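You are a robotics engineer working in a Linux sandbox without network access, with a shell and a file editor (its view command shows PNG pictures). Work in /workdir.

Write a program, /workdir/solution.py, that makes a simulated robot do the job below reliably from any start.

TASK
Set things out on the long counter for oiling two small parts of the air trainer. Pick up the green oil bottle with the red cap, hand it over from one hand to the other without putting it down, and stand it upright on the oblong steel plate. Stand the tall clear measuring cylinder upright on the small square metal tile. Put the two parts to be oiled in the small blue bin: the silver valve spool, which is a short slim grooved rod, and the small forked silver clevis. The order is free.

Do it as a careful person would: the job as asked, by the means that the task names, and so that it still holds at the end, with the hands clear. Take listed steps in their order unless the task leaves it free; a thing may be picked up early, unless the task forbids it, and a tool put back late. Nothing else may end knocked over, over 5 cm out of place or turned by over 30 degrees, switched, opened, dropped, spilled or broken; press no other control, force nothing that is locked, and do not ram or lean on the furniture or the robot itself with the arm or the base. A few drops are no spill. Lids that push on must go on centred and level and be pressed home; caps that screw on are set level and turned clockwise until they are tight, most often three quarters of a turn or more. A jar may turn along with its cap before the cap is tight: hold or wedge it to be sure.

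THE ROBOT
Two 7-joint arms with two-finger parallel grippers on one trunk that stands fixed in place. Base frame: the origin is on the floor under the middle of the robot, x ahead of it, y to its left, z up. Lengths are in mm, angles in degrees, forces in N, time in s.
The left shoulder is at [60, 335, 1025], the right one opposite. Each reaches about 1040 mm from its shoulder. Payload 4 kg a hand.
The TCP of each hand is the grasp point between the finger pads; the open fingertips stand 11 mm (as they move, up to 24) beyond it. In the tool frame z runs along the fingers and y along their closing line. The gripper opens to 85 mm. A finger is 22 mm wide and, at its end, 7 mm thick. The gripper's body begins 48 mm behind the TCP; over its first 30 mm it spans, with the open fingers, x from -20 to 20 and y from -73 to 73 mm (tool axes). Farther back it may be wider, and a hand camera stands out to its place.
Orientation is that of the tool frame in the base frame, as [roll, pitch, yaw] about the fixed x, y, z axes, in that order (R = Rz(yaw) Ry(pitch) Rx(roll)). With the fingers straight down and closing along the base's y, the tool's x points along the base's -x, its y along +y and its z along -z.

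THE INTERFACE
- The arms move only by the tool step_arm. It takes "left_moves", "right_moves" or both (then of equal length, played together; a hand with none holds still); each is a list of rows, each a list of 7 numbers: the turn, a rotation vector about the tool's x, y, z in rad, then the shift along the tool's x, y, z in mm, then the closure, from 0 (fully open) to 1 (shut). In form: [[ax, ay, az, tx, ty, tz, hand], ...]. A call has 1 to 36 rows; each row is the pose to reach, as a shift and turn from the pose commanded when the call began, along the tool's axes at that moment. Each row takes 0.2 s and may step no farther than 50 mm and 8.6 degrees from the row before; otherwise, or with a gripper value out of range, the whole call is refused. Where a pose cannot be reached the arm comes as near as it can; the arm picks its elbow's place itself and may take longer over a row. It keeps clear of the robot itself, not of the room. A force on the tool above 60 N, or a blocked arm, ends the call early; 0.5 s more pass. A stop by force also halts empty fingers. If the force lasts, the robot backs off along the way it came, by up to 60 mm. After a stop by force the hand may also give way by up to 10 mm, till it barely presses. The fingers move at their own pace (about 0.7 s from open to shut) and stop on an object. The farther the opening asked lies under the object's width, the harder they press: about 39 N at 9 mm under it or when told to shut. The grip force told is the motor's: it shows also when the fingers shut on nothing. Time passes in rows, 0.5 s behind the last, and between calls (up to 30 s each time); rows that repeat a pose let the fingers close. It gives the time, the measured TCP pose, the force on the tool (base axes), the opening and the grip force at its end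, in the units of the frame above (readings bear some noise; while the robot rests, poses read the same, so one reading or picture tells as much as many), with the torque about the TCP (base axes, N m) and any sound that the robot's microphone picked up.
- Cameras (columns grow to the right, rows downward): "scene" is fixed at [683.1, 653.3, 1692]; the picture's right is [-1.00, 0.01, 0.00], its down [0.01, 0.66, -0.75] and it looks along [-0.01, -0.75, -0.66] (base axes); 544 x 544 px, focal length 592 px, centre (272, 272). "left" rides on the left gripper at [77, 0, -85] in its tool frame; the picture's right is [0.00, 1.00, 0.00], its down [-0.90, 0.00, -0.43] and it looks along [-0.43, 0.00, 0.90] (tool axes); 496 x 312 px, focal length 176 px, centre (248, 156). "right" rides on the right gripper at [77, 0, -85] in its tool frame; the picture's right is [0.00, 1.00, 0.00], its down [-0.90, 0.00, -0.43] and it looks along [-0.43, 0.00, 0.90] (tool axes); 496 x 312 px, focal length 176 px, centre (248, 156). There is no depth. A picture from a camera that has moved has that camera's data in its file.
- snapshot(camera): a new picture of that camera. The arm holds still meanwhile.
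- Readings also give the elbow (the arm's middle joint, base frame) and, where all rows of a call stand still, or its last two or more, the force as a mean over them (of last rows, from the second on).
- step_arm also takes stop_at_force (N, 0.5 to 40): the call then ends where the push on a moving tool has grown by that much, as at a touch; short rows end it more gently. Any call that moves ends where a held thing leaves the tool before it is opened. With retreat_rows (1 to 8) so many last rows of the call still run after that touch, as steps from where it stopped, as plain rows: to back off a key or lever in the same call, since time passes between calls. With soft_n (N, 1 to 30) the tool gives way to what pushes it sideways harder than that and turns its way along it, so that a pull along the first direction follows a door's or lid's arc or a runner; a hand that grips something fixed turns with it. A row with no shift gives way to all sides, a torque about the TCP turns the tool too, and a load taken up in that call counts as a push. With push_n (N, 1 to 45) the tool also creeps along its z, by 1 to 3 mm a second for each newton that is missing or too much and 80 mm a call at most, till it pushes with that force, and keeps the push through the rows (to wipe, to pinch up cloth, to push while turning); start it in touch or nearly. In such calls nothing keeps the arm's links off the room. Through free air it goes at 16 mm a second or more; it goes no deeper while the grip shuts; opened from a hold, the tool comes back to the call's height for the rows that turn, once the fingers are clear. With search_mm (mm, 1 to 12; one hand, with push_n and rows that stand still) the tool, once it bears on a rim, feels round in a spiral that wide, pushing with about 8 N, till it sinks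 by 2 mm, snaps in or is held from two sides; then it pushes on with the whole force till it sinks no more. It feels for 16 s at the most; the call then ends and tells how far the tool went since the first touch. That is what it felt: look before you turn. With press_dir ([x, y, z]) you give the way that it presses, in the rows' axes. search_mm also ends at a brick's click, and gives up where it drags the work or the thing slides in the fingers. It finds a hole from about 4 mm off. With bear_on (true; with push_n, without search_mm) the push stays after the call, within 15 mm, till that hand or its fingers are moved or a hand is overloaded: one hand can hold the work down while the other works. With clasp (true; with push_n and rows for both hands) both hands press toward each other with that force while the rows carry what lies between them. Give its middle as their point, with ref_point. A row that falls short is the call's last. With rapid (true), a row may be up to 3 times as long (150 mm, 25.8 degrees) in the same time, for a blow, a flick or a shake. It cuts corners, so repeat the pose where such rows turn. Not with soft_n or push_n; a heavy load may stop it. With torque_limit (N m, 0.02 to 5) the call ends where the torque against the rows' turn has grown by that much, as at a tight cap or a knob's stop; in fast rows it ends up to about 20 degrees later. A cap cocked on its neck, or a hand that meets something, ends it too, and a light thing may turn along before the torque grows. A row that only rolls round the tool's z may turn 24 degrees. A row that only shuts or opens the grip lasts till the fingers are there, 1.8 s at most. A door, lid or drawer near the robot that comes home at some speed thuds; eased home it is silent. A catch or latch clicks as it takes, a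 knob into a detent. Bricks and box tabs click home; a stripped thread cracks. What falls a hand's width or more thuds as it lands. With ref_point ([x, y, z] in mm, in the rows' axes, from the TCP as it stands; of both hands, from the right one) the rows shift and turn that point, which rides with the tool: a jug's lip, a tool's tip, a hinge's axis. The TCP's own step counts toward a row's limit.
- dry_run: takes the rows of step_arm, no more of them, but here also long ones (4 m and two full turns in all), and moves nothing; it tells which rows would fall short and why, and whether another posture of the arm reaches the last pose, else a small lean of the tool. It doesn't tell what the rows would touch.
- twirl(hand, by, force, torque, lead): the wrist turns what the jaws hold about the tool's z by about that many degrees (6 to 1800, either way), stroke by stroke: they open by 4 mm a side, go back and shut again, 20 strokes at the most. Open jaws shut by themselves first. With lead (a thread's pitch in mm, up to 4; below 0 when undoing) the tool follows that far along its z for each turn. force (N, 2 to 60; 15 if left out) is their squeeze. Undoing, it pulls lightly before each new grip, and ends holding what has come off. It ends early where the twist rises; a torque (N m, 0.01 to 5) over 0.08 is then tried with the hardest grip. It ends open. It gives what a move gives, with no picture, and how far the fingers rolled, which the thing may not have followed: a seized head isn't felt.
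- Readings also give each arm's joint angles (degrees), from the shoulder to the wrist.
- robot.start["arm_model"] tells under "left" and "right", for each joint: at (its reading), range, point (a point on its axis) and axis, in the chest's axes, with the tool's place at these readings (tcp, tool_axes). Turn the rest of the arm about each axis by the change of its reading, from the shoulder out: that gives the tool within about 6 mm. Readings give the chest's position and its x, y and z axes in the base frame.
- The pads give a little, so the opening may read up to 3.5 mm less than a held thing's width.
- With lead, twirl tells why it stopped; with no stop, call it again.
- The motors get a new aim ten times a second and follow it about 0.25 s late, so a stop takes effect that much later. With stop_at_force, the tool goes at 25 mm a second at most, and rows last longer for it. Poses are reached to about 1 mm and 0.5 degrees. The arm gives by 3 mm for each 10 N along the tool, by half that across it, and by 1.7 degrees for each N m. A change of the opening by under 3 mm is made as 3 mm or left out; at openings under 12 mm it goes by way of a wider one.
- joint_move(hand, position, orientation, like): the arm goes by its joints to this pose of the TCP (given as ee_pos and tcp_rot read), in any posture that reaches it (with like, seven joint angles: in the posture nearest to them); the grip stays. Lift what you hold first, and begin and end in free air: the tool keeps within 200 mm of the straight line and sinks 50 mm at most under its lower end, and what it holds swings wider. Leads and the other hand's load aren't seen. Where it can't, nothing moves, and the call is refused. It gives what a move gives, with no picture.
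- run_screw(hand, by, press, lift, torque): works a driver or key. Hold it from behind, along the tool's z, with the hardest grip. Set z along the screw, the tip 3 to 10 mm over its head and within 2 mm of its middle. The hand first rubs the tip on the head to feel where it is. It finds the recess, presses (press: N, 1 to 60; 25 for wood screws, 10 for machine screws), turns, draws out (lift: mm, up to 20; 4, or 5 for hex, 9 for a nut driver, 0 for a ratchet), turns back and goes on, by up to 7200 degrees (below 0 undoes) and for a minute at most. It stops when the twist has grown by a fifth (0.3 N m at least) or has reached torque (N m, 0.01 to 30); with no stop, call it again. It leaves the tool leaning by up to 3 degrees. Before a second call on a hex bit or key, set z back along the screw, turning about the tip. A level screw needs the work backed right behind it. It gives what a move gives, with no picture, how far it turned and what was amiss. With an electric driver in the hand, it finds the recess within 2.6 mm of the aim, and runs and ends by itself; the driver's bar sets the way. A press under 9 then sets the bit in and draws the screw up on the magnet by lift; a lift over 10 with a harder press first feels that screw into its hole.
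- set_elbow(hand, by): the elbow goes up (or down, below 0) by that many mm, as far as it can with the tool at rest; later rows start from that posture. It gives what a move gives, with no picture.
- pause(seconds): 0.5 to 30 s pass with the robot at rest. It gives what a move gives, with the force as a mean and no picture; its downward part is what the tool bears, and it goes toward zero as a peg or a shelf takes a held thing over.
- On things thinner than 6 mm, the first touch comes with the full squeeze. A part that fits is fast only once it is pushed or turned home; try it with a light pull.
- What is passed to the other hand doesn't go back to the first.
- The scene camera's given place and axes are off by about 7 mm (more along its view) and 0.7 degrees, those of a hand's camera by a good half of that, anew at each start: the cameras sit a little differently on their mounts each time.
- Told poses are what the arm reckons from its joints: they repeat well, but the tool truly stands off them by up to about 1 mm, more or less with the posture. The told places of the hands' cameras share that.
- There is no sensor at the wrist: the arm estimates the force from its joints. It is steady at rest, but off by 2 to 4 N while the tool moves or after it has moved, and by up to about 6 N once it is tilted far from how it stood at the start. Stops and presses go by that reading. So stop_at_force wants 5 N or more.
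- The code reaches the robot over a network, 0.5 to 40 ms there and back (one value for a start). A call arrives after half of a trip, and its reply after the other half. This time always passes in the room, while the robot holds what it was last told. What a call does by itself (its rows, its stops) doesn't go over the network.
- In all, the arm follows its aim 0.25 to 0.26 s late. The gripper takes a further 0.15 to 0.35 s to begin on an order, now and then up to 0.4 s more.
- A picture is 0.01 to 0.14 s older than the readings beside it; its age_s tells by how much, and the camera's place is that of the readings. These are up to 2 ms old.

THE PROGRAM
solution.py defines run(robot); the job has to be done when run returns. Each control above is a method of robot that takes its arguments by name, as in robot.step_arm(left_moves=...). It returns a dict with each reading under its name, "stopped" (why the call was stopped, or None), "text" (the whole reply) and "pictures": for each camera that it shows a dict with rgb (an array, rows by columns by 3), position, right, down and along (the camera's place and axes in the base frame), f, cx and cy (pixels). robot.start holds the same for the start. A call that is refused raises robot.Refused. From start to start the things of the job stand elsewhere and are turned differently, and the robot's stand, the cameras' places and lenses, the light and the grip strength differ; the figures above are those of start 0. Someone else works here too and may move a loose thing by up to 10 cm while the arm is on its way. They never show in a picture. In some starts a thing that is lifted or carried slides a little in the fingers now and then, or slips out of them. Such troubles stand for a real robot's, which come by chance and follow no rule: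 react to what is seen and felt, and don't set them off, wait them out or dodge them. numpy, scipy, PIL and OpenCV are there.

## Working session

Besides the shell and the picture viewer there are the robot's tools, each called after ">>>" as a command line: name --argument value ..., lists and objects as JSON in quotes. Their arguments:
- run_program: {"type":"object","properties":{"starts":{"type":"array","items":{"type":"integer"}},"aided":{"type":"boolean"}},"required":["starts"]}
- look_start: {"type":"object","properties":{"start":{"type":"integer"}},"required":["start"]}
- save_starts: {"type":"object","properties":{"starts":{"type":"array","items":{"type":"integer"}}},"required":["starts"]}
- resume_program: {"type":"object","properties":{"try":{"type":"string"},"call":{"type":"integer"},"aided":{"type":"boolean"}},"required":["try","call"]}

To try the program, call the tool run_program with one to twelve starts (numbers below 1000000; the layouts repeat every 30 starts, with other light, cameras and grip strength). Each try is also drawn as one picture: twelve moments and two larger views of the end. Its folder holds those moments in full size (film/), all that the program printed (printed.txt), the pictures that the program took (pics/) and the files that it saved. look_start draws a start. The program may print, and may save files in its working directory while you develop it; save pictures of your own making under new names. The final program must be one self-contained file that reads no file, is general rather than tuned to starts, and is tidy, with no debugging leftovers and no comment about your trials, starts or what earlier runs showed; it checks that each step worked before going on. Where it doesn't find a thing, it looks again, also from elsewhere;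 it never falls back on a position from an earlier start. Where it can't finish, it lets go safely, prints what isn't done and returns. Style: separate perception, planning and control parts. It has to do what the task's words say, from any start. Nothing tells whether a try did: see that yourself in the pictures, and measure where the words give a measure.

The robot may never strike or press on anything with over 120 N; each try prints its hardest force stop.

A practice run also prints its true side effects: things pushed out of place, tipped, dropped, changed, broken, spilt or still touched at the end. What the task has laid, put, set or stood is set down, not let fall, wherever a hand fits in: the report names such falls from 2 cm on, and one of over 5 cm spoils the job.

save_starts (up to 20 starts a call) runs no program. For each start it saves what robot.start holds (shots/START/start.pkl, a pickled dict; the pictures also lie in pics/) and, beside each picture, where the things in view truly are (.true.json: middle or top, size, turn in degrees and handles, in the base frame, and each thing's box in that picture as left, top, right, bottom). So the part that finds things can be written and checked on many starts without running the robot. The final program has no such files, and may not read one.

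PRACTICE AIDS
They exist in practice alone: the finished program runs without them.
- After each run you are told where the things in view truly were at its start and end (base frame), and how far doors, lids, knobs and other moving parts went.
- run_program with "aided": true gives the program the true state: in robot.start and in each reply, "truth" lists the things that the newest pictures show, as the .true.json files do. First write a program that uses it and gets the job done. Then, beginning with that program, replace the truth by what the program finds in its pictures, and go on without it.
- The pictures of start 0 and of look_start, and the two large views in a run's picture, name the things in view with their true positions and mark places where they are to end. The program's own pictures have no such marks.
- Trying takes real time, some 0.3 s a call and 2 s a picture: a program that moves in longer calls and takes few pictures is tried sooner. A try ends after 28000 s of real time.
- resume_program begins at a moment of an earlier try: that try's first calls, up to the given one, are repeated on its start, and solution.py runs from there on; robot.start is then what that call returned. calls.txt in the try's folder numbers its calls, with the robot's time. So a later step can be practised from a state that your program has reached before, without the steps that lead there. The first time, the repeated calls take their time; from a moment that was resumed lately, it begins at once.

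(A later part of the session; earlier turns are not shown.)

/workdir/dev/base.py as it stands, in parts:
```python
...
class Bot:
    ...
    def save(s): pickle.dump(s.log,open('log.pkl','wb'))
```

```bash
cd /workdir; cat dev/parts/17_world.py
```

```text
# --------------------------------------------------------------------------
# Perception: keeping track of the things
# --------------------------------------------------------------------------

MOVED_AT_MOST = 135.0
WELL_SHOWN = 50.0
CLOSE_BY = 350.0
LEAST_SLIDE = 10.0
MOST_SWING = 30.0
LEAST_PUSH = 6.0
SLIGHT_SHIFT = 3.5
BYSTANDERS = ("supply", "valve")


def clearly_better(new, old):
    """Whether a fit beats another; the farther off it is, the better it has to match."""
    distance = min(length(new.thing.centre - old.thing.centre), 90)
    return new.score > (1.1 + distance / 100) * max(old.score, 0) + 0.02


def swung_fit(matcher, vessel, tcp, closing_line, shifts):
    """The best fit of a vessel that has slid between the pads and swung about their closing line."""
    offsets = vessel.centre - tcp + grid(np.arange(-88.0, 17, 4), np.arange(-12, 13, 3)).reshape(-1, 2) @ shifts[:2]
    turns = turn_about(closing_line, np.arange(-MOST_SWING, MOST_SWING + 1, 2))
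    centres = tcp + np.concatenate([offsets @ turn.T for turn in turns])
    axes = np.repeat(turns @ vessel.axis, len(offsets), 0)
    scores, fits = matcher.rate(centres, axes, matcher.coarse)[0], []
    for _ in range(CANDIDATES):
        i = scores.argmax()
        fits.append(matcher.refine(centres[i], axes[i], shifts, closing_line))
        scores[length(centres - centres[i]) + vessel.size.max() / 2 * length(axes - axes[i]) < 10] = 0
    return max(fits, key=lambda fit: fit.weight)


def seen_in_hand(vessel, tcp, closing_line, views, things):
    """A held vessel as the views show it: it may have slid down between the pads, or come to lean."""
    def slid(fit):
        return (vessel.centre - fit.thing.centre) @ vessel.axis > LEAST_SLIDE

    clear = vessel.name == "cylinder"
    views = [view.without_outlines(things.values()) if clear else view.up_to(vessel) for view in views]
    matcher = Matcher(vessel, views, {}, "hand")
    shifts = np.array([vessel.axis, np.cross(vessel.axis, closing_line), closing_line / 2])
    fits = [matcher.refine(vessel.centre - slide * vessel.axis, vessel.axis, shifts, vessel.axis)
            for slide in range(0, 91, 6)]
    swung = swung_fit(matcher, vessel, tcp, closing_line, shifts)
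    if swung.sure and swung.shown > 3 * WELL_SHOWN and swung.score > 1.35 * max(fit.score for fit in fits):
        return swung.thing
    fit = max(fits, key=lambda fit: fit.score / (1.15 if slid(fit) else 1))
    return fit.thing if slid(fit) and fit.score > 0.6 * SURE[vessel.name] else vessel


class World:
    """What the pictures have shown of the things and of the cameras; the backdrop is the start's scene view."""

    def __init__(self, backdrop):
        self.backdrop = backdrop
        self.mounts = {}
        self.things = {}
        self.first_places = {}
        self.gone = {}
        self.refuted = []

    def view(self, camera, picture, balls):
        view = View(camera, picture, balls)
        view.remount(self.mounts.get(camera, np.zeros(6)))
        return view

    def embedded(self, thing):
        """Whether a part on the counter would lie partly within something that it could rest on."""
        if thing.name not in PARTS or support_of(thing, self.things) != "counter":
            return False
        blocks = (self.things[name] for name in SUPPORTS[thing.name] if name in self.things)
        return any(block.gap_to(thing.centre) < 0.2 * min(thing.size) for block in blocks)

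    def credible(self, fit):
        """Whether a fit is sure, has room, and is not at a place where a close look has shown nothing."""
        return fit.sure and not self.embedded(fit.thing) and not any(
            ghost.name == fit.thing.name and length(ghost.centre - fit.thing.centre) < 15 for ghost in self.refuted)

    def best_real(self, fits):
        return max(fits, key=lambda fit: (self.credible(fit), fit.weight), default=Fit())

    def find(self, names, views, choosy):
        """Searches the whole counter for things; if choosy, doubtful fits wait for more views.

        The first views also tell how the cameras are mounted.
        """
        self.mounts = self.mounts or calibrate(views)
        self.backdrop.remount(self.mounts["scene"])
        for name in names:
            others = {other: thing for other, thing in self.things.items() if other != name}
            fit = Fit()
            for guess in postures(name):
                if fit.weight < 1.2 * SURE[name]:
                    fit = self.best_real([*search(guess, views, others), *filter(None, [fit])])
            doubtful = name in PARTS and not (self.credible(fit) and fit.weight > 0.7 * SURE[name])
            if fit.sure and not (choosy and doubtful):
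                self.things[name] = fit.thing
                self.first_places.setdefault(name, fit.thing.centre)

    def fit_at_start(self, thing, views, others):
        """A pose's fit in the backdrop, if that has it in view and the scene camera has the main say now."""
        scene, *hands = views
        then, now, by_hands = (Matcher(thing, some, others, support_of(thing, self.things)).fit(thing)
                               for some in ([self.backdrop.masked_like(scene)], [scene], hands))
        return then if by_hands.shown < now.shown < 1.4 * then.shown else Fit()

    def first_sight(self, thing, views, others):
        """How well a thing showed at the start, if it is taken to stand where it stood then."""
        unmoved = length(thing.centre - self.first_places[thing.name]) < 2 * LEAST_PUSH
        return self.fit_at_start(thing, views, others) if unmoved else Fit()

    def look_alike(self, fit, views, others):
        """Whether a fit's pose matched about as well at the start, so that nothing has come there."""
        return self.fit_at_start(fit.thing, views, others).score > 0.75 * fit.score

    def follow(self, name, views, loads):
        """Keeps a thing where it was, unless the views show it better close by or plainly elsewhere."""
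        thing, others = self.things[name], {**self.things, **loads}
        matcher = Matcher(thing, views, others, support_of(thing, self.things))
        old, new = matcher.fit(thing), matcher.refine(thing.centre, thing.axis)
        occupied = matcher.occupied(thing)
        close = matcher.shown_within(CLOSE_BY, new.thing) > 3 * WELL_SHOWN
        traces = new.score > 0.5 * SURE[name] or occupied or matcher.outlined(thing)
        faint = new.score < (0.5 if occupied and not close else 1.3) * SURE[name]
        then = self.first_sight(thing, views, others) if faint else Fit()
        screened = bool(then) and not then.sure
        self.gone[name] = old.shown > WELL_SHOWN and not traces and not screened
        sharper = close and clearly_better(new, old) and name not in ("bin", *BYSTANDERS)
        shifted = old.score < 0.7 * new.score and length(new.thing.centre - thing.centre) > LEAST_PUSH
        pushed = name == "bin" and shifted and new.weight > SURE[name]
        if new.sure and (sharper or pushed):
            self.things[name] = new.thing
        unchanged = 0.25 * SURE[name] < 0.8 * then.score < old.score
        if old.shown > WELL_SHOWN and ((faint and not unchanged) or pushed):
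            fits = search(thing, views, others, MOVED_AT_MOST)
            found = self.best_real(fit for fit in fits
                                   if fit.thing.foot < thing.foot + 1 and not self.embedded(fit.thing))
            needed = 2.0 if occupied else 0.75 if self.gone[name] and name in PARTS else 1.1
            plain = (found.weight if name == "bin" else found.score) > needed * SURE[name]
            if plain and clearly_better(found, new) and not self.look_alike(found, views, others):
                self.things[name], self.gone[name] = found.thing, False

    def update(self, views, loads, heeded):
        """Follows all things; tells whether the heeded one has shifted at all, or another more than slightly."""
        before = dict(self.things)
        for name in SIZES:
            if name in self.things:
                self.follow(name, views, loads)
        return any(length(self.things[name].centre - thing.centre) > SLIGHT_SHIFT * (name != heeded)
                   for name, thing in before.items())

    def forget(self, name):
        if name in self.things:
            self.refuted.append(self.things.pop(name))

    def confirm(self, name):
        """Forgets a thing if the last look has shown its place without it; tells whether it is still known."""
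        if self.gone.get(name):
            self.forget(name)
        return name in self.things
```

```bash
cd /workdir; cat dev/parts/30_control.py | sed -n 150,620p
```

```text
                    loads[grip.name] = seen = seen_in_hand(load, position, axes[:, 1], views, self.world.things)
                    if seen is not load:
                        body.held[hand], changed = grip.seen_as(seen, position, axes), True
        return self.world.update(views, loads, heeded) or changed

    def survey(self):
        """Looks from several places for the things that aren't known, and from others if that isn't enough."""
        views = []
        for lookouts in LOOKOUTS:
            missing = [name for name in SIZES if name not in self.world.things]
            if not missing:
                return
            for hand in HANDS if self.world.things else ():
                with suppress(Setback):
                    self.park(hand)
            for hand in HANDS:
                self.body.set_opening(hand, FULL_OPENING)
                for pose in (*lookouts[hand], PARKED[hand]):
                    with suppress(Setback):
                        self.travel(hand, np.array(pose, float), blind=True)
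                        views.append(self.snap(hand))
            views.append(self.snap("scene"))
            last = lookouts is LOOKOUTS[-1]
            names = [name for name in SIZES if name in missing or (last and name in BYSTANDERS)]
            self.world.find(names, views, choosy=not last)

    # Moving

    def check(self, hand, stopped=None):
        """Raises a setback if a hand has lost its load or a move was cut short."""
        for holder, grip in self.body.held.items():
            if grip and not self.body.feels(holder, grip):
                self.body.held[holder] = None
                opening = FULL_OPENING if grip.name in PROFILES else grip.width + BIN_PLAY
                self.ways_out.setdefault(holder, (opening, raised(self.body.pose(holder), 130)))
                raise Setback(f"the {holder} hand has no hold of the {grip.name}")
        if stopped:
            raise Setback(f"the {hand} hand {stopped}")

    def travel(self, hand, pose, blind=False, watch=None):
        """Takes an empty hand to a pose through free air; calls watch at the halts on the way."""
        body, barred, legs = self.body, [], []
        for _ in range(MOST_LEGS):
            legs = legs or self.space(hand, blind).legs(body.joints(hand), pose, body.opening(hand), barred, watch)
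            if not legs:
                break
            leg = legs.pop(0)
            stopped = body.swing(hand, leg)
            if stopped and stopped.startswith(REFUSED):
                barred, legs = [*barred, leg.bound_for], []
                continue
            self.check(hand, stopped)
            if not legs:
                return
            if watch and watch():
                legs = []
        raise Setback(f"the {hand} hand has no free way")

    def park(self, hand):
        if length(pose_change(self.body.pose(hand), PARKED[hand])) > 10:
            self.travel(hand, PARKED[hand])

    def withdraw(self, hand):
        """Opens a hand and takes it out by the way that was noted for it."""
        if hand in self.ways_out:
            opening, pose = self.ways_out.pop(hand)
            self.body.held[hand] = None
            self.body.set_opening(hand, opening)
            if self.body.glide(hand, pose):
                self.body.glide(hand, pose, 4.0, BUMP_FORCE)

    def way(self, hand, aim, support):
        """The choice of aim that the load can be hauled to, and the poses on the way there."""
        grip, start = self.body.held[hand], self.body.pose(hand)
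        for _ in range(2 * TRIES):
            choice = (support is None or support in self.world.things) and aim(grip, start)
            if not choice:
                break
            goal = grip.hovering(choice.pose)
            on_the_way_down = np.array([*goal[:2], np.clip(start[2], choice.pose[2], goal[2]), *goal[3:]])
            if length(pose_change(start, on_the_way_down)) < 4:
                return choice, ()
            poses = self.space(hand).haul(self.body.joints(hand), start, goal, grip, support)
            if poses is not None:
                return choice, poses
            self.failures.append((hand, choice.pose))
        raise Setback(f"the {hand} hand has no free way for the {grip.name}")

    def carry(self, hand, aim, support=None, fussy=True):
        """Takes a load in stages to just over the pose that aim chooses, and gives that choice."""
        body, poses = self.body, None
        for _ in range(MOST_STAGES):
            if self.look(support) or poses is None:
                if fussy and body.held[hand].precarious:
                    raise PoorHold(f"the load has slid too far in the {hand} hand")
                choice, poses = self.way(hand, aim, support)
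            if not len(poses):
                if support and not self.world.confirm(support):
                    raise Setback(f"the {support} isn't seen from close by")
                return choice
            stage, poses = np.split(poses, [self.space(hand).stage(poses, choice.grip)])
            expected = body.arms[hand].follow(body.joints(hand), stage[None])[0, -1]
            self.check(hand, body.glide_through(hand, stage))
            if length((body.pose(hand) - stage[-1])[:3]) > 10:
                self.fail(choice, "falls short")
            if abs(body.joints(hand) - expected).max() > POSTURE_TOLERANCE:
                poses = None
        raise Setback(f"the {hand} hand doesn't get there")

    def fail(self, choice, how):
        self.failures.append((choice.hand, choice.pose))
        raise Setback(f"the {choice.hand} hand {how} with the {choice.grip.name}")

    # Skills

    def grasp(self, choice, locate):
        """Comes up to a thing, correcting by what locate gives after each look, and shuts the fingers on it."""
        body, hand, grip = self.body, choice.hand, choice.grip
        planned, door = locate(), backed_off(choice.pose, APPROACH)

        def aim():
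            thing = locate()
            turn = 0 if thing.standing else wrap(thing.yaw - planned.yaw, 180)
            if length(thing.centre - planned.centre) > 9 or abs(turn) > 12:
                raise Setback(f"the {grip.name} isn't where it was")
            return grip.poses(thing.centre, choice.pose[3] + turn, choice.pose[4])

        def watch():
            changed = self.look()
            aim()
            return changed

        body.set_opening(hand, grip.opening)
        try:
            self.travel(hand, door, watch=watch)
        except Setback:
            self.failures.append((hand, choice.pose))
            raise
        for distance in (35, 0):
            self.look()
            pose = backed_off(aim(), distance)
            if grip.name in self.world.things and not self.world.confirm(grip.name):
                raise Setback(f"the {grip.name} isn't seen from close by")
            self.ways_out[hand] = grip.opening, door
            body.glide(hand, pose, 8.0, BUMP_FORCE)
            self.check(hand)
            if length((body.pose(hand) - pose)[:3]) > 4:
                self.fail(choice, "can't get at its place")
        body.set_opening(hand, grip.width + 5)
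        body.set_opening(hand, grip.width - SQUEEZE)
        if not body.feels(hand, grip):
            if body.opening(hand) < grip.width - SQUEEZE + 3:
                self.world.forget(grip.name)
            self.fail(choice, "has missed its grip")
        body.held[hand] = grip.holding(locate().centre, *body.tool(hand))

    def pick_up(self, choice):
        hand, name = choice.hand, choice.grip.name
        self.park(OTHER[hand])
        self.grasp(choice, lambda: self.world.things[name])
        draw = self.planner.draw(hand, self.world.things[name])
        del self.world.things[name], self.ways_out[hand]
        pose = self.body.pose(hand) + draw
        if length(draw) > 0:
            self.check(hand, self.body.glide(hand, pose, 4.0))
        self.check(hand, self.body.glide(hand, raised(pose, choice.grip.lift), 7.0))

    def hand_over(self, take):
        """The giver offers the bottle over the counter, and lets go once the other hand holds it."""
        body, giver, receiver = self.body, take.hand, OTHER[take.hand]
        self.giver = giver
        meeting = self.planner.meeting(take, body.pose(giver))
        if not meeting:
            self.fail(take, "finds no place to meet the other")
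        self.carry(giver, lambda grip, _: meeting.adapted_to(grip))
        choice = self.planner.take_over(receiver, body.held[giver], body.load(giver), body.balls(giver, loaded=False))
        if not choice:
            self.fail(meeting, "leaves the other no room")
        self.grasp(choice, lambda: body.load(giver))
        del self.ways_out[receiver]
        self.ways_out[giver] = FULL_OPENING, backed_off(body.pose(giver), APPROACH)
        self.withdraw(giver)
        self.check(receiver)
        self.look()
        if body.load(receiver).foot < COUNTER + 3:
            raise Setback("the bottle has sunk onto the counter")
        self.keeper = receiver

    def set_down(self, choice):
        """Sinks a load until it rests, lets go and backs off."""
        body, hand, pose = self.body, choice.hand, choice.pose.copy()
        surface = pose[2] - choice.grip.hang(pose[4])
        for _ in range(TRIES):
            before = body.pose(hand)[2]
            if before < pose[2] + 12 or not body.glide(hand, raised(pose, 11), 4.0, TOUCH_FORCE):
                body.glide(hand, raised(pose, -DEEPEST_SINK), 1.0, TOUCH_FORCE)
            self.check(hand)
            height = body.pose(hand)[2]
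            if height > pose[2] + 4:
                self.look()
                if abs(body.held[hand].upright_pitch - pose[4]) > LEAST_LEAN:
                    raise Setback(f"the {choice.grip.name} has come to lean in the {hand} hand")
                pose[2] = surface + body.held[hand].hang(pose[4])
            borne_again = height > before - 1.5
            if height < pose[2] + (LEAST_SLIDE + 3 if borne_again else 4):
                return self.release(hand, surface, choice.grip.opening, backed_off(body.pose(hand), APPROACH))
        return self.fail(choice, "meets something on the way down")

    def release(self, hand, surface, opening, way_out):
        load = self.body.load(hand)
        self.ways_out[hand] = opening, way_out
        self.withdraw(hand)
        self.world.things[load.name] = come_to_rest(load, surface)
        self.look()
        self.world.confirm(load.name)

    def stand_on_goal(self, hand):
        goal = GOALS[self.body.held[hand].name]
        self.set_down(self.carry(hand, lambda grip, start: self.planner.onto_goal(hand, grip, start[3]), goal))

    def lay_in_bin(self, hand):
        body, box = self.body, self.world.things.get("bin")

        def aim(grip, start):
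            centre = body.load(hand).centre
            if self.world.things["bin"] is not box and self.world.things["bin"].gap_to(centre) > -10:
                body.held[hand] = grip.holding(centre - LEAST_SLIDE * UP, *body.tool(hand))
                raise PoorHold(f"the bin has moved, so the {grip.name} may hang lower than reckoned")
            return self.planner.into_bin(hand, grip, start[3])

        choice = self.carry(hand, aim, "bin")
        body.glide(hand, raised(choice.pose, -1), 3.0, TOUCH_FORCE)
        self.check(hand)
        floor = self.world.things["bin"].seat
        if body.pose(hand)[2] > max(choice.pose[2] + 4, floor + choice.grip.hang(choice.pose[4]) + 17):
            body.glide(hand, choice.grip.hovering(choice.pose), 8.0)
            self.fail(choice, "meets something in the bin")
        self.release(hand, floor, choice.grip.width + BIN_PLAY, raised(choice.pose, OVER_BIN))

    def put_aside(self, hand, place=None):
        """Leaves a load on bare counter: at a place, or as near as can be."""
        def aim(grip, start):
            planner = self.planner
            return planner.stand(hand, grip, place, start[3]) if place else planner.put_aside(hand, grip, start)

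        self.set_down(self.carry(hand, aim, fussy=False))

    def insist(self, hand, action, *arguments):
        """Does something with a load, and again after a setback while the hand still holds it."""
        for tries_left in reversed(range(TRIES)):
            try:
                return action(*arguments)
            except Setback as setback:
                if isinstance(setback, PoorHold) or not (tries_left and self.body.held[hand]):
                    raise
                print(f"Trying again: {setback}.")
                self.withdraw(OTHER[hand])

    def transfer(self, choice):
        hand, name = choice.hand, choice.grip.name
        self.pick_up(choice)
        if choice.aside:
            return self.put_aside(hand, choice.aside if choice.aside.standing else None)
        if choice.leave.hand != hand:
            self.insist(hand, self.hand_over, choice)
            self.park(hand)
            hand = OTHER[hand]
        return self.insist(hand, self.lay_in_bin if name in PARTS else self.stand_on_goal, hand)

    # The whole

    def undone(self):
        things = self.world.things
        return [name for name in GOALS if not in_place(name, things) or (name == "bottle" and not self.keeper)]

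    def get_free(self):
        """Leaves any load in a safe place and takes both hands out from among the things."""
        for hand in list(self.ways_out):
            self.withdraw(hand)
        for hand in HANDS:
            if self.body.held[hand]:
                try:
                    self.park(OTHER[hand])
                    self.insist(hand, self.put_aside, hand)
                except Setback:
                    self.let_down(hand)

    def let_down(self, hand):
        """Sinks a load straight down until it meets something, and lets go there."""
        body = self.body
        if body.held[hand]:
            pose = body.pose(hand)
            pose[2] = COUNTER + body.held[hand].hang(pose[4]) - 10
            body.glide(hand, pose, 2.0, TOUCH_FORCE)
            self.ways_out[hand] = body.held[hand].opening, backed_off(body.pose(hand), APPROACH)
        self.withdraw(hand)

    def round(self):
        """Does the next open step, or checks the result; tells whether there is nothing left to do."""
        if any(name not in self.world.things for name in (*GOALS, *GOALS.values())):
            self.survey()
        names = [name for name in self.undone() if {name, GOALS[name]} <= set(self.world.things)]
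        choice = names and self.planner.next_take(names)
        if choice:
            self.transfer(choice)
            return False
        undone = self.undone()
        for hand in HANDS:
            self.park(hand)
        self.look()
        for name in GOALS:
            self.world.confirm(name)
        if undone and self.second_thoughts:
            self.second_thoughts -= 1
            for name in undone:
                self.world.forget(name)
                self.world.confirm(GOALS[name])
            return False
        return self.undone() == undone

    def do(self):
        for _ in range(MOST_ROUNDS):
            try:
                if self.round():
                    break
            except Setback as setback:
                print(f"Planning anew: {setback}.")
                self.get_free()
                self.look()


def run(robot):
    job = Job(robot)
    try:
        job.do()
    except Exception as error:
        print(f"Giving up: {error!r}.")
        for hand in HANDS:
            job.let_down(hand)
    for name in job.undone():
        print(f"Not done: the {name} isn't known to be set out on or in the {GOALS[name]}.")
```

```bash
cd /workdir; cat dev/tcps.py; cat dev/looks.py; cat dev/strip.py; cat dev/show.py; cut -c1-140 runs/060_start275/calls.txt | sed -n 225,420p
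```

```text
import sys,glob,json,os,numpy as np
r='/workdir/runs/'+sys.argv[1]
def tcp(p):
    c=json.load(open(p)); R,D,A=(np.array(c[k]) for k in('right','down','along'))
    x=-0.90*D-0.43*A; z=-0.43*D+0.90*A
    return [int(v) for v in (*(np.array(c['position'])-77*x+85*z),np.degrees(np.arctan2(z[1],z[0])),np.degrees(np.arcsin(-z[2]/np.linalg.norm(z))))]
for f in sorted(glob.glob(r+'/pics/*_scene.json')):
    n=int(os.path.basename(f).split('_')[0]); l,rr=f'{r}/pics/{n+1:03d}_left.json',f'{r}/pics/{n+2:03d}_right.json'
    if os.path.exists(l) and os.path.exists(rr): print(n,tcp(l),tcp(rr))
"""replay of logged looks"""
import show,pickle,glob,numpy as np
from scipy.spatial.transform import Rotation as R
class Run:
    def __init__(s,S,run):
        s.S=S; s.name=run; s.dir=glob.glob(f'/workdir/runs/{run}')[0]; s.L=pickle.load(open(s.dir+'/log.pkl','rb')); s.looks=pickle.load(open(s.dir+'/looks.pkl','rb'))
        st=s.L[0][2]; s.arms={h:S.Arm(st['arm_model'][h],np.array(st['chest position'])) for h in S.HANDS}; s.mounts=s.looks[0]['mounts'] if s.looks else {}
    def reading(s,call):
        while 'left_ee_pos' not in s.L[call][2]: call-=1
        return s.L[call][2]
    def joints(s,call,h): return np.array(s.reading(call)[h+'_joint angles'])
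    def tool(s,call,h):
        r=s.reading(call); return np.array(r[h+'_ee_pos']),R.from_euler('xyz',r[h+'_tcp_rot'],degrees=True).as_matrix()
    def balls(s,call,h,load=None): return np.vstack(s.arms[h].balls(s.joints(call,h),min(85,s.reading(call)[h+'_opening']),load))
    def view(s,call):
        n,k,r,T=s.L[call]; v=s.S.View(k['camera'],r['pictures'][k['camera']],np.vstack([s.balls(call,h) for h in s.S.HANDS])); v.remount(s.mounts.get(k['camera'],np.zeros(6))); return v
    def views(s,look): return [s.view(c) for c in range(look['call']-3,look['call'])]
    def look_at(s,call): return [l for l in s.looks if l['call']-1<=call][-1]
    def things(s,look,key='before'): return {n:s.S.Thing(*t) for n,t in look[key].items()}
    def held(s,look,key='held'): return {h:s.S.Grip(*g) for h,g in look[key].items()}
    def truth(s,call,age=3):
        S=s.S; return {n:S.Thing(n,np.array(t['centre'],float),S.UP if n in S.PROFILES and t['tilt']<60 else S.level(float(t['yaw']))) for n,t in s.L[call][3].items() if call-t['call']<age}
import sys
from PIL import Image, ImageDraw
r=sys.argv[1]; ns=[int(a) for a in sys.argv[3:]]; cam=sys.argv[2]
off={'left':1,'right':2}[cam]
rows=[]
for n in ns:
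    a=Image.open(f'/workdir/runs/{r}/pics/{n:03d}_scene.png').convert('RGB').resize((312,312))
    b=Image.open(f'/workdir/runs/{r}/pics/{n+off:03d}_{cam}.png').convert('RGB')
    t=Image.new('RGB',(312+496,312)); t.paste(a,(0,0)); t.paste(b,(312,0)); ImageDraw.Draw(t).text((4,4),str(n),fill=(255,255,0)); rows.append(t)
out=Image.new('RGB',(2*808,312*((len(rows)+1)//2)))
for i,t in enumerate(rows): out.paste(t,(808*(i%2),312*(i//2)))
out.save('/workdir/dev/strip.png')
import pickle,sys,glob,numpy as np
np.set_printoptions(precision=1,suppress=True,linewidth=200)
def log(run): return pickle.load(open(glob.glob(f'/workdir/runs/{run}*/log.pkl')[0],'rb'))
if __name__=='__main__':
    L=log(sys.argv[1]); a,b=int(sys.argv[2]),int(sys.argv[3]); thing=sys.argv[4] if len(sys.argv)>4 else None
    for i in range(a,min(b+1,len(L))):
        n,k,r,T=L[i][:4]
        tr=f" | {np.array(T[thing]['centre'])} y{T[thing]['yaw']:.0f} t{T[thing]['tilt']} age{i-T[thing]['call']}" if thing in T else ''
        if n=='snapshot': print(i,'snap',k['camera'],tr); continue
        h=k.get('hand') or ('left' if 'left_moves' in k else 'right')
        if h+'_ee_pos' not in r: print(i,n); continue
        print(i,n[:5],h[0],'t%.0f'%r['t'],np.array(r[h+'_ee_pos']),np.array(r[h+'_tcp_rot'])[1:],'F',np.array(r[h+'_contact_force']),'o',r[h+'_opening'],r[h+'_grasp_force'],(r['stopped'] or '')[:70],tr)
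225 272.6 s snapshot
226 272.6 s snapshot
227 275.1 s step_arm
228 278.0 s step_arm
229 278.0 s snapshot
230 278.0 s snapshot
231 278.0 s snapshot
232 278.8 s snapshot
233 278.8 s snapshot
234 278.8 s snapshot
235 285.2 s joint_move
236 286.9 s step_arm
237 290.7 s joint_move
238 290.7 s snapshot
239 290.8 s snapshot
240 290.8 s snapshot
241 294.5 s joint_move
242 294.6 s snapshot
243 294.6 s snapshot
244 294.6 s snapshot
245 296.9 s joint_move
246 296.9 s snapshot
247 296.9 s snapshot
248 297.0 s snapshot
249 300.2 s step_arm
250 300.3 s snapshot
251 300.3 s snapshot
252 300.3 s snapshot
253 303.4 s step_arm
254 303.4 s snapshot
255 303.4 s snapshot
256 303.4 s snapshot
257 308.9 s joint_move
258 312.7 s joint_move
259 316.6 s joint_move
260 316.6 s snapshot
261 316.6 s snapshot
262 316.7 s snapshot
263 319.5 s joint_move
264 319.5 s snapshot
265 319.5 s snapshot
266 319.6 s snapshot
267 322.8 s step_arm
268 322.8 s snapshot
269 322.8 s snapshot
270 322.9 s snapshot
271 325.6 s step_arm
272 327.1 s step_arm
273 328.6 s step_arm
274 329.5 s step_arm
275 329.6 s snapshot
276 329.6 s snapshot
277 329.6 s snapshot
278 333.5 s step_arm
279 333.6 s snapshot
280 333.6 s snapshot
281 333.6 s snapshot
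282 335.1 s step_arm
283 335.2 s snapshot
284 335.2 s snapshot
285 335.2 s snapshot
286 336.8 s step_arm
287 336.8 s snapshot
288 336.8 s snapshot
289 336.8 s snapshot
290 338.3 s step_arm
291 338.3 s snapshot
292 338.3 s snapshot
293 338.4 s snapshot
294 339.8 s step_arm
295 339.8 s snapshot
296 339.9 s snapshot
297 339.9 s snapshot
298 341.5 s step_arm
299 341.5 s snapshot
300 341.6 s snapshot
301 341.6 s snapshot
302 343.1 s step_arm
303 343.1 s snapshot
304 343.1 s snapshot
305 343.1 s snapshot
306 344.6 s step_arm
307 344.7 s snapshot
308 344.7 s snapshot
309 344.7 s snapshot
310 346.9 s step_arm
311 346.9 s snapshot
312 346.9 s snapshot
313 346.9 s snapshot
314 351.6 s step_arm
315 353.1 s step_arm
316 355.1 s step_arm
317 355.1 s snapshot
318 355.1 s snapshot
319 355.1 s snapshot
320 358.2 s step_arm
321 360.9 s joint_move
322 360.9 s snapshot
323 361.0 s snapshot
324 361.0 s snapshot
325 363.7 s joint_move
326 363.7 s snapshot
327 363.7 s snapshot
328 363.7 s snapshot
329 366.8 s step_arm
330 366.8 s snapshot
331 366.8 s snapshot
332 366.8 s snapshot
333 369.3 s step_arm
334 370.8 s step_arm
335 372.4 s step_arm
336 373.3 s step_arm
337 373.3 s snapshot
338 373.3 s snapshot
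339 373.4 s snapshot
340 378.0 s step_arm
341 378.1 s snapshot
342 378.1 s snapshot
343 378.1 s snapshot
344 380.8 s step_arm
345 380.8 s snapshot
346 380.8 s snapshot
347 380.9 s snapshot
348 382.1 s step_arm
349 382.1 s snapshot
350 382.1 s snapshot
351 382.1 s snapshot
352 383.3 s step_arm
353 383.3 s snapshot
354 383.3 s snapshot
355 383.4 s snapshot
356 384.5 s step_arm
357 384.5 s snapshot
358 384.6 s snapshot
359 384.6 s snapshot
360 385.8 s step_arm
361 385.8 s snapshot
362 385.8 s snapshot
363 385.8 s snapshot
364 387.0 s step_arm
365 387.0 s snapshot
366 387.0 s snapshot
367 387.1 s snapshot
368 388.4 s step_arm
369 388.4 s snapshot
370 388.5 s snapshot
371 388.5 s snapshot
372 389.7 s step_arm
373 389.7 s snapshot
374 389.7 s snapshot
375 389.7 s snapshot
376 391.3 s step_arm
377 391.3 s snapshot
378 391.3 s snapshot
379 391.4 s snapshot
380 395.1 s step_arm
381 396.6 s step_arm
382 398.6 s step_arm
383 398.6 s snapshot
384 398.6 s snapshot
385 398.6 s snapshot
386 408.5 s joint_move
387 410.0 s step_arm
388 415.1 s joint_move
389 415.1 s snapshot
390 417.7 s joint_move
391 417.7 s snapshot
392 421.2 s joint_move
393 421.2 s snapshot
394 425.2 s joint_move
395 425.2 s snapshot
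396 427.0 s step_arm
397 430.1 s joint_move
398 430.1 s snapshot
399 432.2 s joint_move
400 432.2 s snapshot
401 435.9 s joint_move
402 435.9 s snapshot
403 439.1 s joint_move
404 439.1 s snapshot
405 439.1 s snapshot
406 445.3 s joint_move
407 445.3 s snapshot
408 447.6 s joint_move
409 447.6 s snapshot
410 449.1 s joint_move
411 449.1 s snapshot
412 451.5 s joint_move
413 453.8 s joint_move
414 453.8 s snapshot
415 458.3 s joint_move
416 458.3 s snapshot
417 460.4 s joint_move
418 460.4 s snapshot
419 462.7 s joint_move
420 462.7 s snapshot
```

```bash
cd /workdir/dev; python3 tcps.py 060_start275 | tail -60; ls ../runs/060_start275/pics | grep png | tail -230 | head -120 | tr '\n' ' '
```

```text
276 [454, 119, 1011, 0, 79] [350, -500, 1229, 9, 55]
280 [463, 119, 962, 0, 79] [350, -500, 1229, 9, 55]
287 [469, 120, 942, 0, 80] [350, -500, 1229, 9, 55]
291 [527, 127, 980, 16, 79] [350, -500, 1229, 9, 55]
295 [538, 128, 980, 19, 80] [350, -500, 1229, 9, 55]
299 [550, 130, 980, 22, 80] [350, -500, 1229, 9, 55]
303 [550, 130, 980, 22, 80] [350, -500, 1229, 9, 55]
307 [561, 132, 979, 23, 80] [350, -500, 1229, 9, 55]
311 [573, 132, 980, 28, 80] [350, -500, 1229, 9, 55]
315 [585, 135, 981, 30, 80] [350, -500, 1229, 9, 55]
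319 [595, 136, 980, 33, 80] [350, -500, 1229, 9, 55]
323 [630, 140, 980, 43, 79] [350, -500, 1229, 9, 55]
329 [630, 140, 1006, 44, 80] [350, -500, 1229, 9, 55]
334 [734, 259, 1033, 0, 70] [350, -500, 1229, 10, 55]
338 [785, 369, 1069, 0, 59] [350, -500, 1229, 10, 55]
342 [813, 368, 1027, 0, 59] [350, -500, 1229, 9, 55]
349 [830, 368, 1010, 1, 60] [350, -500, 1229, 9, 55]
353 [729, 238, 1001, 45, 75] [350, -500, 1229, 9, 55]
357 [700, 201, 972, 56, 79] [350, -500, 1229, 9, 55]
361 [693, 192, 973, 62, 80] [350, -500, 1229, 9, 55]
365 [685, 183, 972, 62, 81] [350, -500, 1229, 10, 55]
369 [679, 174, 973, 64, 82] [350, -500, 1229, 9, 55]
373 [670, 164, 973, 71, 83] [350, -500, 1229, 9, 55]
377 [663, 155, 973, 71, 84] [350, -500, 1229, 10, 55]
381 [657, 146, 973, 77, 86] [350, -500, 1229, 9, 55]
385 [650, 138, 971, 78, 86] [350, -500, 1229, 9, 55]
389 [627, 109, 973, -179, 89] [350, -500, 1229, 10, 55]
395 [627, 109, 1009, 41, 89] [350, -500, 1229, 9, 55]
439 [607, 356, 1180, 3, 55] [350, -500, 1230, 9, 54]
443 [730, 362, 1144, -1, 57] [350, -500, 1230, 9, 54]
446 [730, 362, 1144, -1, 57] [350, -500, 1230, 9, 54]
451 [360, 379, 1230, -14, 55] [350, -500, 1229, 9, 54]
491 [606, 354, 1180, 2, 55] [350, -500, 1229, 9, 54]
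495 [729, 358, 1143, -2, 57] [350, -500, 1229, 9, 54]
498 [729, 358, 1143, -2, 57] [350, -500, 1229, 9, 54]
503 [360, 379, 1230, -15, 55] [350, -500, 1230, 9, 54]
542 [605, 349, 1180, 1, 55] [350, -500, 1229, 9, 54]
546 [729, 353, 1143, -3, 57] [350, -500, 1229, 9, 54]
550 [824, 361, 1070, -10, 59] [350, -500, 1229, 9, 54]
554 [849, 356, 1025, -11, 59] [350, -500, 1229, 9, 54]
558 [825, 361, 1069, -9, 60] [350, -500, 1229, 9, 54]
599 [360, 379, 1229, -15, 54] [351, -500, 1230, 9, 55]
602 [360, 379, 1229, -15, 54] [351, -500, 1230, 9, 55]
605 [360, 379, 1229, -15, 54] [351, -500, 1230, 9, 55]
608 [360, 379, 1229, -15, 54] [351, -500, 1230, 9, 55]
611 [360, 379, 1229, -15, 54] [351, -500, 1230, 9, 55]
614 [360, 379, 1229, -15, 54] [351, -500, 1230, 9, 55]
617 [360, 379, 1229, -15, 54] [351, -500, 1230, 9, 55]
620 [360, 379, 1229, -15, 54] [351, -500, 1230, 9, 55]
623 [360, 379, 1229, -15, 54] [351, -500, 1230, 9, 55]
626 [360, 379, 1229, -15, 54] [351, -500, 1230, 9, 55]
629 [360, 379, 1229, -15, 54] [351, -500, 1230, 9, 55]
632 [360, 379, 1229, -15, 54] [351, -500, 1230, 9, 55]
635 [360, 379, 1229, -15, 54] [351, -500, 1230, 9, 55]
638 [360, 379, 1229, -15, 54] [351, -500, 1230, 9, 55]
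641 [360, 379, 1229, -15, 54] [351, -500, 1230, 9, 55]
644 [360, 379, 1229, -15, 54] [351, -500, 1230, 9, 55]
647 [360, 379, 1229, -15, 54] [351, -500, 1230, 9, 55]
650 [360, 379, 1229, -15, 54] [351, -500, 1230, 9, 55]
653 [360, 379, 1229, -15, 54] [351, -500, 1230, 9, 55]
308_left.png 309_right.png 311_scene.png 312_left.png 313_right.png 315_scene.png 316_left.png 317_right.png 319_scene.png 320_left.png 321_right.png 323_scene.png 324_left.png 325_right.png 329_scene.png 330_left.png 331_right.png 334_scene.png 335_left.png 336_right.png 338_scene.png 339_left.png 340_right.png 342_scene.png 343_left.png 344_right.png 349_scene.png 350_left.png 351_right.png 353_scene.png 354_left.png 355_right.png 357_scene.png 358_left.png 359_right.png 361_scene.png 362_left.png 363_right.png 365_scene.png 366_left.png 367_right.png 369_scene.png 370_left.png 371_right.png 373_scene.png 374_left.png 375_right.png 377_scene.png 378_left.png 379_right.png 381_scene.png 382_left.png 383_right.png 385_scene.png 386_left.png 387_right.png 389_scene.png 390_left.png 391_right.png 395_scene.png 396_left.png 397_right.png 401_left.png 403_left.png 406_left.png 408_left.png 411_right.png 413_right.png 415_right.png 417_right.png 418_scene.png 420_left.png 422_left.png 424_left.png 427_left.png 429_right.png 431_right.png 434_right.png 436_right.png 437_scene.png 439_scene.png 440_left.png 441_right.png 443_scene.png 444_left.png 445_right.png 446_scene.png 447_left.png 448_right.png 451_scene.png 452_left.png 453_right.png 455_left.png 457_left.png 459_left.png 461_left.png 463_right.png 465_right.png 467_right.png 470_right.png 471_scene.png 473_left.png 475_left.png 477_left.png 480_left.png 482_right.png 484_right.png 486_right.png 488_right.png 489_scene.png 491_scene.png 492_left.png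 493_right.png 495_scene.png 496_left.png 497_right.png 498_scene.png 499_left.png 500_right.png 503_scene.png 
```

```bash
cd /workdir/dev; sed -n 1,150p parts/30_control.py; cat parts/15_search.py
```

```text
# --------------------------------------------------------------------------
# Control: the arms
# --------------------------------------------------------------------------

SQUEEZE = 11.0
SLACK_GRIP = 5.0
TOUCH_FORCE = 6.0
BUMP_FORCE = 12.0
MOST_ROWS = 36
REFUSED = "was refused a move"


class Setback(Exception):
    """A step didn't work out; the job gets the hands free, looks again and plans anew."""


class PoorHold(Setback):
    """A load sits so badly in the hand that it has to be put down and taken again."""


class Body:
    """The two arms: their readings, their loads and their elementary moves."""

    def __init__(self, robot):
        self.robot = robot
        self.reading = robot.start
        chest = np.array(robot.start["chest position"])
        self.arms = {hand: Arm(robot.start["arm_model"][hand], chest) for hand in HANDS}
        self.closure = dict.fromkeys(HANDS, 0.0)
        self.held = dict.fromkeys(HANDS)

    def joints(self, hand):
        return np.array(self.reading[f"{hand}_joint angles"])

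    def opening(self, hand):
        return min(self.reading[f"{hand}_opening"], FULL_OPENING)

    def tool(self, hand):
        axes = Rotation.from_euler("xyz", self.reading[f"{hand}_tcp_rot"], degrees=True).as_matrix()
        return np.array(self.reading[f"{hand}_ee_pos"]), axes

    def pose(self, hand):
        return pose_of(*self.tool(hand))

    def load(self, hand):
        return self.held[hand].thing_at(*self.tool(hand))

    def balls(self, hand, loaded=True):
        load = self.held[hand] if loaded else None
        return np.vstack(self.arms[hand].balls(self.joints(hand), self.opening(hand), load))

    def silhouette(self):
        """The balls of both arms without their loads."""
        return np.vstack([self.balls(hand, loaded=False) for hand in HANDS])

    def feels(self, hand, grip):
        """Whether the fingers stand as they do round that grip's thing. A small part won't stay in a slack grip."""
        slack = grip.name in PARTS and self.reading[f"{hand}_grasp_force"] < SLACK_GRIP
        return -6 < self.opening(hand) - grip.width < 5 and not slack

    def call(self, control, **arguments):
        """Runs a control and gives the reason why it stopped early, if it did."""
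        try:
            self.reading = control(**arguments)
        except self.robot.Refused as refusal:
            return f"{REFUSED}: {refusal}"
        return self.reading["stopped"]

    def glide_through(self, hand, poses, feel=None):
        """Moves the tool through poses, one a row; with feel, only until it meets that force."""
        for first in range(0, len(poses), MOST_ROWS):
            some, (position, axes) = poses[first:first + MOST_ROWS], self.tool(hand)
            turns = Rotation.from_matrix(axes.T @ tool_axes(some[:, 3], some[:, 4])).as_rotvec()
            rows = np.column_stack([turns, (some[:, :3] - position) @ axes, np.full(len(some), self.closure[hand])])
            options = {"stop_at_force": feel} if feel else {}
            stopped = self.call(self.robot.step_arm, **{f"{hand}_moves": rows.tolist()}, **options)
            if stopped:
                return stopped
        return None

    def glide(self, hand, pose, step=12.0, feel=None):
        start = self.pose(hand)
        return self.glide_through(hand, between(start, start + pose_change(start, pose), step), feel)

    def swing(self, hand, leg):
        angles = Rotation.from_matrix(leg.axes).as_euler("xyz", degrees=True)
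        return self.call(self.robot.joint_move, hand=hand, position=leg.position.tolist(),
                         orientation=angles.tolist(), like=leg.joints.tolist())

    def set_opening(self, hand, opening):
        closure = float(np.clip(1 - opening / FULL_OPENING, 0, 1))
        if closure != self.closure[hand]:
            self.closure[hand] = closure
            self.call(self.robot.step_arm, **{f"{hand}_moves": [[0, 0, 0, 0, 0, 0, closure]] * 3})


# --------------------------------------------------------------------------
# Control: the job
# --------------------------------------------------------------------------

LOOKOUTS = (
    {"left": ((430, 150, 1250, 0, 65), (670, 130, 1220, -8, 55), (560, 10, 1210, -65, 62)),
     "right": ((430, -430, 1250, 0, 65), (620, -470, 1230, -10, 50), (580, -230, 1210, 65, 62))},
    {"left": ((470, 260, 1150, -20, 75), (770, 200, 1150, -5, 55), (700, -40, 1150, -30, 55)),
     "right": ((450, -150, 1150, 25, 75), (760, -300, 1150, 0, 55), (560, -600, 1150, -25, 70))},
)
MOST_ROUNDS = 30
MOST_STAGES = 45
MOST_LEGS = 15
TRIES = 3
DEEPEST_SINK = 60.0
LEAST_LEAN = 2.5
POSTURE_TOLERANCE = 15.0


class Job:
    """Does the four transfers, looking before, during and after each step."""

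    def __init__(self, robot):
        self.body = Body(robot)
        self.world = World(View("scene", robot.start["pictures"]["scene"], self.body.silhouette()))
        self.giver = None
        self.keeper = None
        self.failures = []
        self.ways_out = {}
        self.second_thoughts = 2

    @property
    def planner(self):
        return Planner(self.body.arms, self.world.things, self.giver, self.keeper, self.failures)

    def space(self, hand, blind=False):
        return Space(self.body.arms[hand], self.world.things, self.body.balls(OTHER[hand]), blind)

    # Looking

    def snap(self, camera):
        picture = self.body.robot.snapshot(camera=camera)["pictures"][camera]
        return self.world.view(camera, picture, self.body.silhouette())

    def look(self, heeded=None):
        """Brings the things and the loads up to date, and tells whether a plan has to be made anew."""
        body, views = self.body, [self.snap(camera) for camera in CAMERAS]
        changed, loads = False, {}
        for hand, grip in body.held.items():
            if grip:
                loads[grip.name] = load = body.load(hand)
                if grip.name in PROFILES:
                    position, axes = body.tool(hand)
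                    loads[grip.name] = seen = seen_in_hand(load, position, axes[:, 1], views, self.world.things)
# --------------------------------------------------------------------------
# Perception: finding things
# --------------------------------------------------------------------------

SHORT_OUTLINE = 60.0
CANDIDATES = 8
BATCH = 600
SHORTLISTS = dict.fromkeys(SIZES, 1500) | dict.fromkeys(("supply", "plate", "tile"), 9000)
SURE = {"bottle": 0.28, "bin": 0.3, "valve": 0.2, "supply": 0.3, "plate": 0.35, "tile": 0.28,
        "spool": 0.15, "clevis": 0.3, "cylinder": 0.17}


@dataclass
class Fit:
    """A pose of a thing, how well it matches, and how many pixels of its outline are in view."""

    thing: Thing = None
    score: float = 0.0
    shown: float = 0.0

    def __bool__(self):
        return self.thing is not None

    @property
    def sure(self):
        return bool(self) and self.score > SURE[self.thing.name]

    @property
    def weight(self):
        """The score, marked down where few pixels speak for it."""
        return self.score * self.shown / (self.shown + 5 * SHORT_OUTLINE)


def open_to_view(view, support):
    """The pixels that can tell of a part on a support: the bin's mouth, or all but a block's own sides and edges."""
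    half = np.full(2, 0.95 * BIN_INSIDE) if support.name == "bin" else support.size[:2] / 2
    corners = grid(*np.outer(half, (-1, 1)), [support.size[2] / 2]).reshape(-1, 3)
    top = view.cover([support.centre + corners @ turn_about(UP, -support.yaw)])
    return top if support.name == "bin" else inside(top) | ~view.cover([outline_points(support, view)])


class Matcher:
    """Rates poses of one thing on a support by how well its outline and its colour show in some views."""

    def __init__(self, guess, views, things, support):
        self.guess, self.shape, self.views, self.support = guess, shape_of(guess), views, support
        self.name = name = guess.name
        self.fine, self.coarse = [], []
        hiding = [thing for other, thing in things.items()
                  if other not in (name, support) and not (other == "cylinder" and name == "tile")]
        for view in views:
            free = np.float32(view.free & ~view.cover(hiding_points(thing, view) for thing in hiding))
            if name in PARTS and support in things:
                free *= open_to_view(view, things[support])
            fault = 1 - view.tints[..., TINTS[name]].max(-1) if name in TINTS else view.tints.max(-1)
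            pixels_per_mm = view.f / length(guess.centre - view.position)
            scale = 1 if pixels_per_mm < 0.75 else 2 if pixels_per_mm < 1.6 else 4
            for maps, (edges, stir) in ((self.fine, view.edges(max(scale // 2, 1))), (self.coarse, view.edges(scale))):
                maps.append([np.dstack([edges * free[..., None], free]), np.dstack([fault * free, stir * free, free])])
            self.coarse[-1][0] = blur(self.coarse[-1][0], 1.3 * scale)

    def evidence(self, view, edges, looks, centres, axes):
        """For each pose: edges found on the outline, its length in view, and the looks within and round it."""
        frames = frames_of(self.shape, centres, axes, view)
        turn, shift = np.float32(view.axes.T @ frames), np.float32((centres - view.position) @ view.axes)[..., None]
        points, steps, seen = self.shape.outline(-(shift * turn).sum(1))
        x, y, z = (turn @ points + shift).transpose(1, 0, 2)
        dx, dy, dz = (turn @ steps).transpose(1, 0, 2)
        z = np.maximum(z, 1e-3)
        dx, dy = (dx - x * dz / z) * view.f / z, (dy - y * dz / z) * view.f / z
        plus, cross, free = sample(edges, *view.pixels(x, y, z)).transpose(2, 0, 1)
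        squared = dx * dx + dy * dy + 1e-9
        weight = seen * np.minimum(np.sqrt(squared), 8)
        found = (weight * (plus * (dy * dy - dx * dx) - 2 * cross * dx * dy) / squared).sum(1)
        shown = (weight * free).sum(1)
        trust = np.clip((shown / (weight.sum(1) + 1e-9) - 0.2) / 0.5, 0, 1)
        within, around = (sample(looks, *view.pixels(*(turn @ np.float32(marks) + shift).transpose(1, 0, 2))).sum(1)
                          for marks in (self.shape.core, self.shape.halo))
        return trust[:, None] * np.column_stack([found, shown, within, around])

    def cues(self, centres, axes, maps):
        """For each pose: the share of its outline that shows, its length, wrong colour, stir within and round it."""
        sums = np.zeros((len(centres), 8))
        for view, (edges, looks) in zip(self.views, maps):
            *pixels, depth = view.project(centres)
            reach = view.middle + 0.4 * max(SIZES[self.name]) * view.f / np.maximum(depth, 1)[:, None]
            rows = np.flatnonzero((abs(np.transpose(pixels) - view.middle) < reach).all(-1) & (depth > 1))
            for i in range(0, len(rows), BATCH):
                batch = rows[i:i + BATCH]
                sums[batch] += self.evidence(view, edges, looks, centres[batch], axes[batch])
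        found, shown, fault, within, inner, _, around, outer = sums.T
        fault = (fault + 0.5 * (self.name in TINTS)) / (inner + 0.5)
        within, around = (within + 0.1) / (inner + 0.5), (around + 0.1) / (outer + 0.5)
        return found / (shown + SHORT_OUTLINE), shown, fault, within, around

    def rate(self, centres, axes, maps):
        """Each pose's score, and the length of its outline that is in view."""
        scores, shown, fault, within, around = self.cues(centres, axes, maps)
        if self.support == "bin":
            return scores * (1 - fault ** 2) * np.clip(2 * within, 0, 1.3), shown
        if self.name in PARTS:
            return scores * (1 - around) * np.clip(2 * (within - around) + 0.3, 0.1, 2), shown
        if self.name in ("plate", "tile", "cylinder") and self.support != "hand":
            scores *= 1 - within
        return scores * (1 - fault ** 2), shown

    def fit(self, thing):
        scores, shown = self.rate(thing.centre[None], thing.axis[None], self.fine)
        return Fit(thing, scores[0], shown[0])

    def shown_within(self, distance, thing):
        """The length of a thing's outline in the views that were taken from within a distance."""
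        return sum(self.evidence(view, *maps, thing.centre[None], thing.axis[None])[0, 1]
                   for view, maps in zip(self.views, self.fine) if length(view.position - thing.centre) < distance)

    def occupied(self, thing):
        """Whether a small part's place is as busy as it is with the part there, even if its outline is faint."""
        return self.name in PARTS and self.cues(thing.centre[None], thing.axis[None], self.fine)[3][0] > 0.5

    def outlined(self, thing):
        """Whether a thing's outline shows plainly, however it looks within."""
        return self.cues(thing.centre[None], thing.axis[None], self.fine)[0][0] > 0.35

    def refine(self, centre, axis, shifts=np.eye(3)[:2], hinge=UP):
        """Climbs to the best pose nearby, shifting along some directions and turning about a hinge."""
        turn = np.degrees(5.0 / max(SIZES[self.name])) * (axis @ hinge < 0.9)
        moves = np.array(list(product(*[(0, -1, 1)] * len(shifts), (0, -1, 1) if turn else (0,))))
        for maps, step in ((self.coarse, 1), (self.fine, 0.4), (self.fine, 0.15)):
            for _ in range(5):
                centres = centre + 2.5 * step * moves[:, :-1] @ shifts
                axes = turn_about(hinge, turn * step * moves[:, -1]) @ axis
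                scores, shown = self.rate(centres, axes, maps)
                best = scores.argmax()
                centre, axis = centres[best], axes[best]
                if best == 0:
                    break
        return Fit(replace(self.guess, centre=centre, axis=axis), scores[best], shown[best])

    def busiest(self, places):
        """The places round which most edges of the right colour lie."""
        total = 0
        for view, (_, looks) in zip(self.views, self.coarse):
            *pixels, depth = view.project(np.resize(places, (len(places) // 1000 + 1, 1000, 3)))
            spread = np.clip(0.3 * max(SIZES[self.name]) * view.f / max(np.median(depth), 300), 1, 15)
            fault, stir, free = looks.transpose(2, 0, 1)
            total += sample(blur(np.dstack([stir * (1 - fault), free]), spread), *pixels).reshape(-1, 2)
        return places[np.argsort(-(total[:, 0] / (total[:, 1] + 0.3))[:len(places)])[:SHORTLISTS[self.name]]]

    def search(self, places):
        """The best fits with the thing's middle near any of the places."""
        axes = UP[None]
        if not self.guess.standing:
            axes = level(np.arange(0, PERIODS.get(self.name, 180), np.degrees(13.0 / max(SIZES[self.name]))))
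            places = self.busiest(places) if len(places) > SHORTLISTS[self.name] else places
        scores = self.rate(np.repeat(places, len(axes), 0), np.tile(axes, (len(places), 1)), self.coarse)[0]
        scores = scores.reshape(len(places), -1)
        fits = []
        while len(fits) < CANDIDATES and scores.max() > 0.01:
            i, j = np.unravel_index(scores.argmax(), scores.shape)
            fits.append(self.refine(places[i], axes[j]))
            scores[length(places - places[i]) < 12] = 0
        return fits


def postures(name):
    """A thing as it usually rests, and then as it may have landed after a fall."""
    flat = Thing(name, np.zeros(3), level(0.0))
    if name in PROFILES:
        return [replace(flat, axis=UP), flat]
    return [flat, replace(flat, on_end=True)] if name == "clevis" else [flat]


def search(guess, views, things, reach=np.inf):
    """Fits of a thing in the posture of a guess, at all free places of the counter and of what it may rest on."""
    name, size = guess.name, guess.size
    step = 4.0 if max(size) < 100 or name == "cylinder" else 6.0
    area = grid(*(np.arange(*span, step) for span in WORK_AREA), [COUNTER]).reshape(-1, 3)
    if "supply" in things:
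        area = area[(area[:, 0] < TRAINER_FRONT + 40) | (area[:, 1] < trainer_side(things))]
    area = area[length((area - guess.centre)[:, :2]) < reach]
    gaps = {other: thing.gap_to(area) for other, thing in things.items()
            if other != name and (thing.foot < COUNTER + 2 or (thing.standing and name in PARTS))}
    fits = []
    for support in ("counter", *(other for other in SUPPORTS.get(name, ()) if other in gaps and not guess.lying)):
        allowed = np.ones(len(area), bool)
        for other, gap in gaps.items():
            allowed &= gap < 0 if other == support else gap > 0.3 * min(size[:2])
        if allowed.any():
            places = area[allowed]
            places[:, 2] = (things[support].seat if support in things else COUNTER) + size[2] / 2
            fits += Matcher(replace(guess, centre=places.mean(0)), views, things, support).search(places)
    return fits
```

```bash
cd /workdir/dev; python3 strip.py 060_start275 left 385 389 395 443 554 602; python3 - <<'E'
from PIL import Image, ImageDraw
r='/workdir/runs/060_start275/pics/'
fs=['401_left','403_left','406_left','408_left','411_right','413_right','415_right','417_right','420_left','422_left','424_left','429_right']
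out=Image.new('RGB',(496*3,312*4))
for i,f in enumerate(fs):
    im=Image.open(r+f+'.png').convert('RGB'); ImageDraw.Draw(im).text((4,4),f,fill=(255,255,0)); out.paste(im,(496*(i%3),312*(i//3)))
out.save('m1.png')
E
```

```text
(no output)
```

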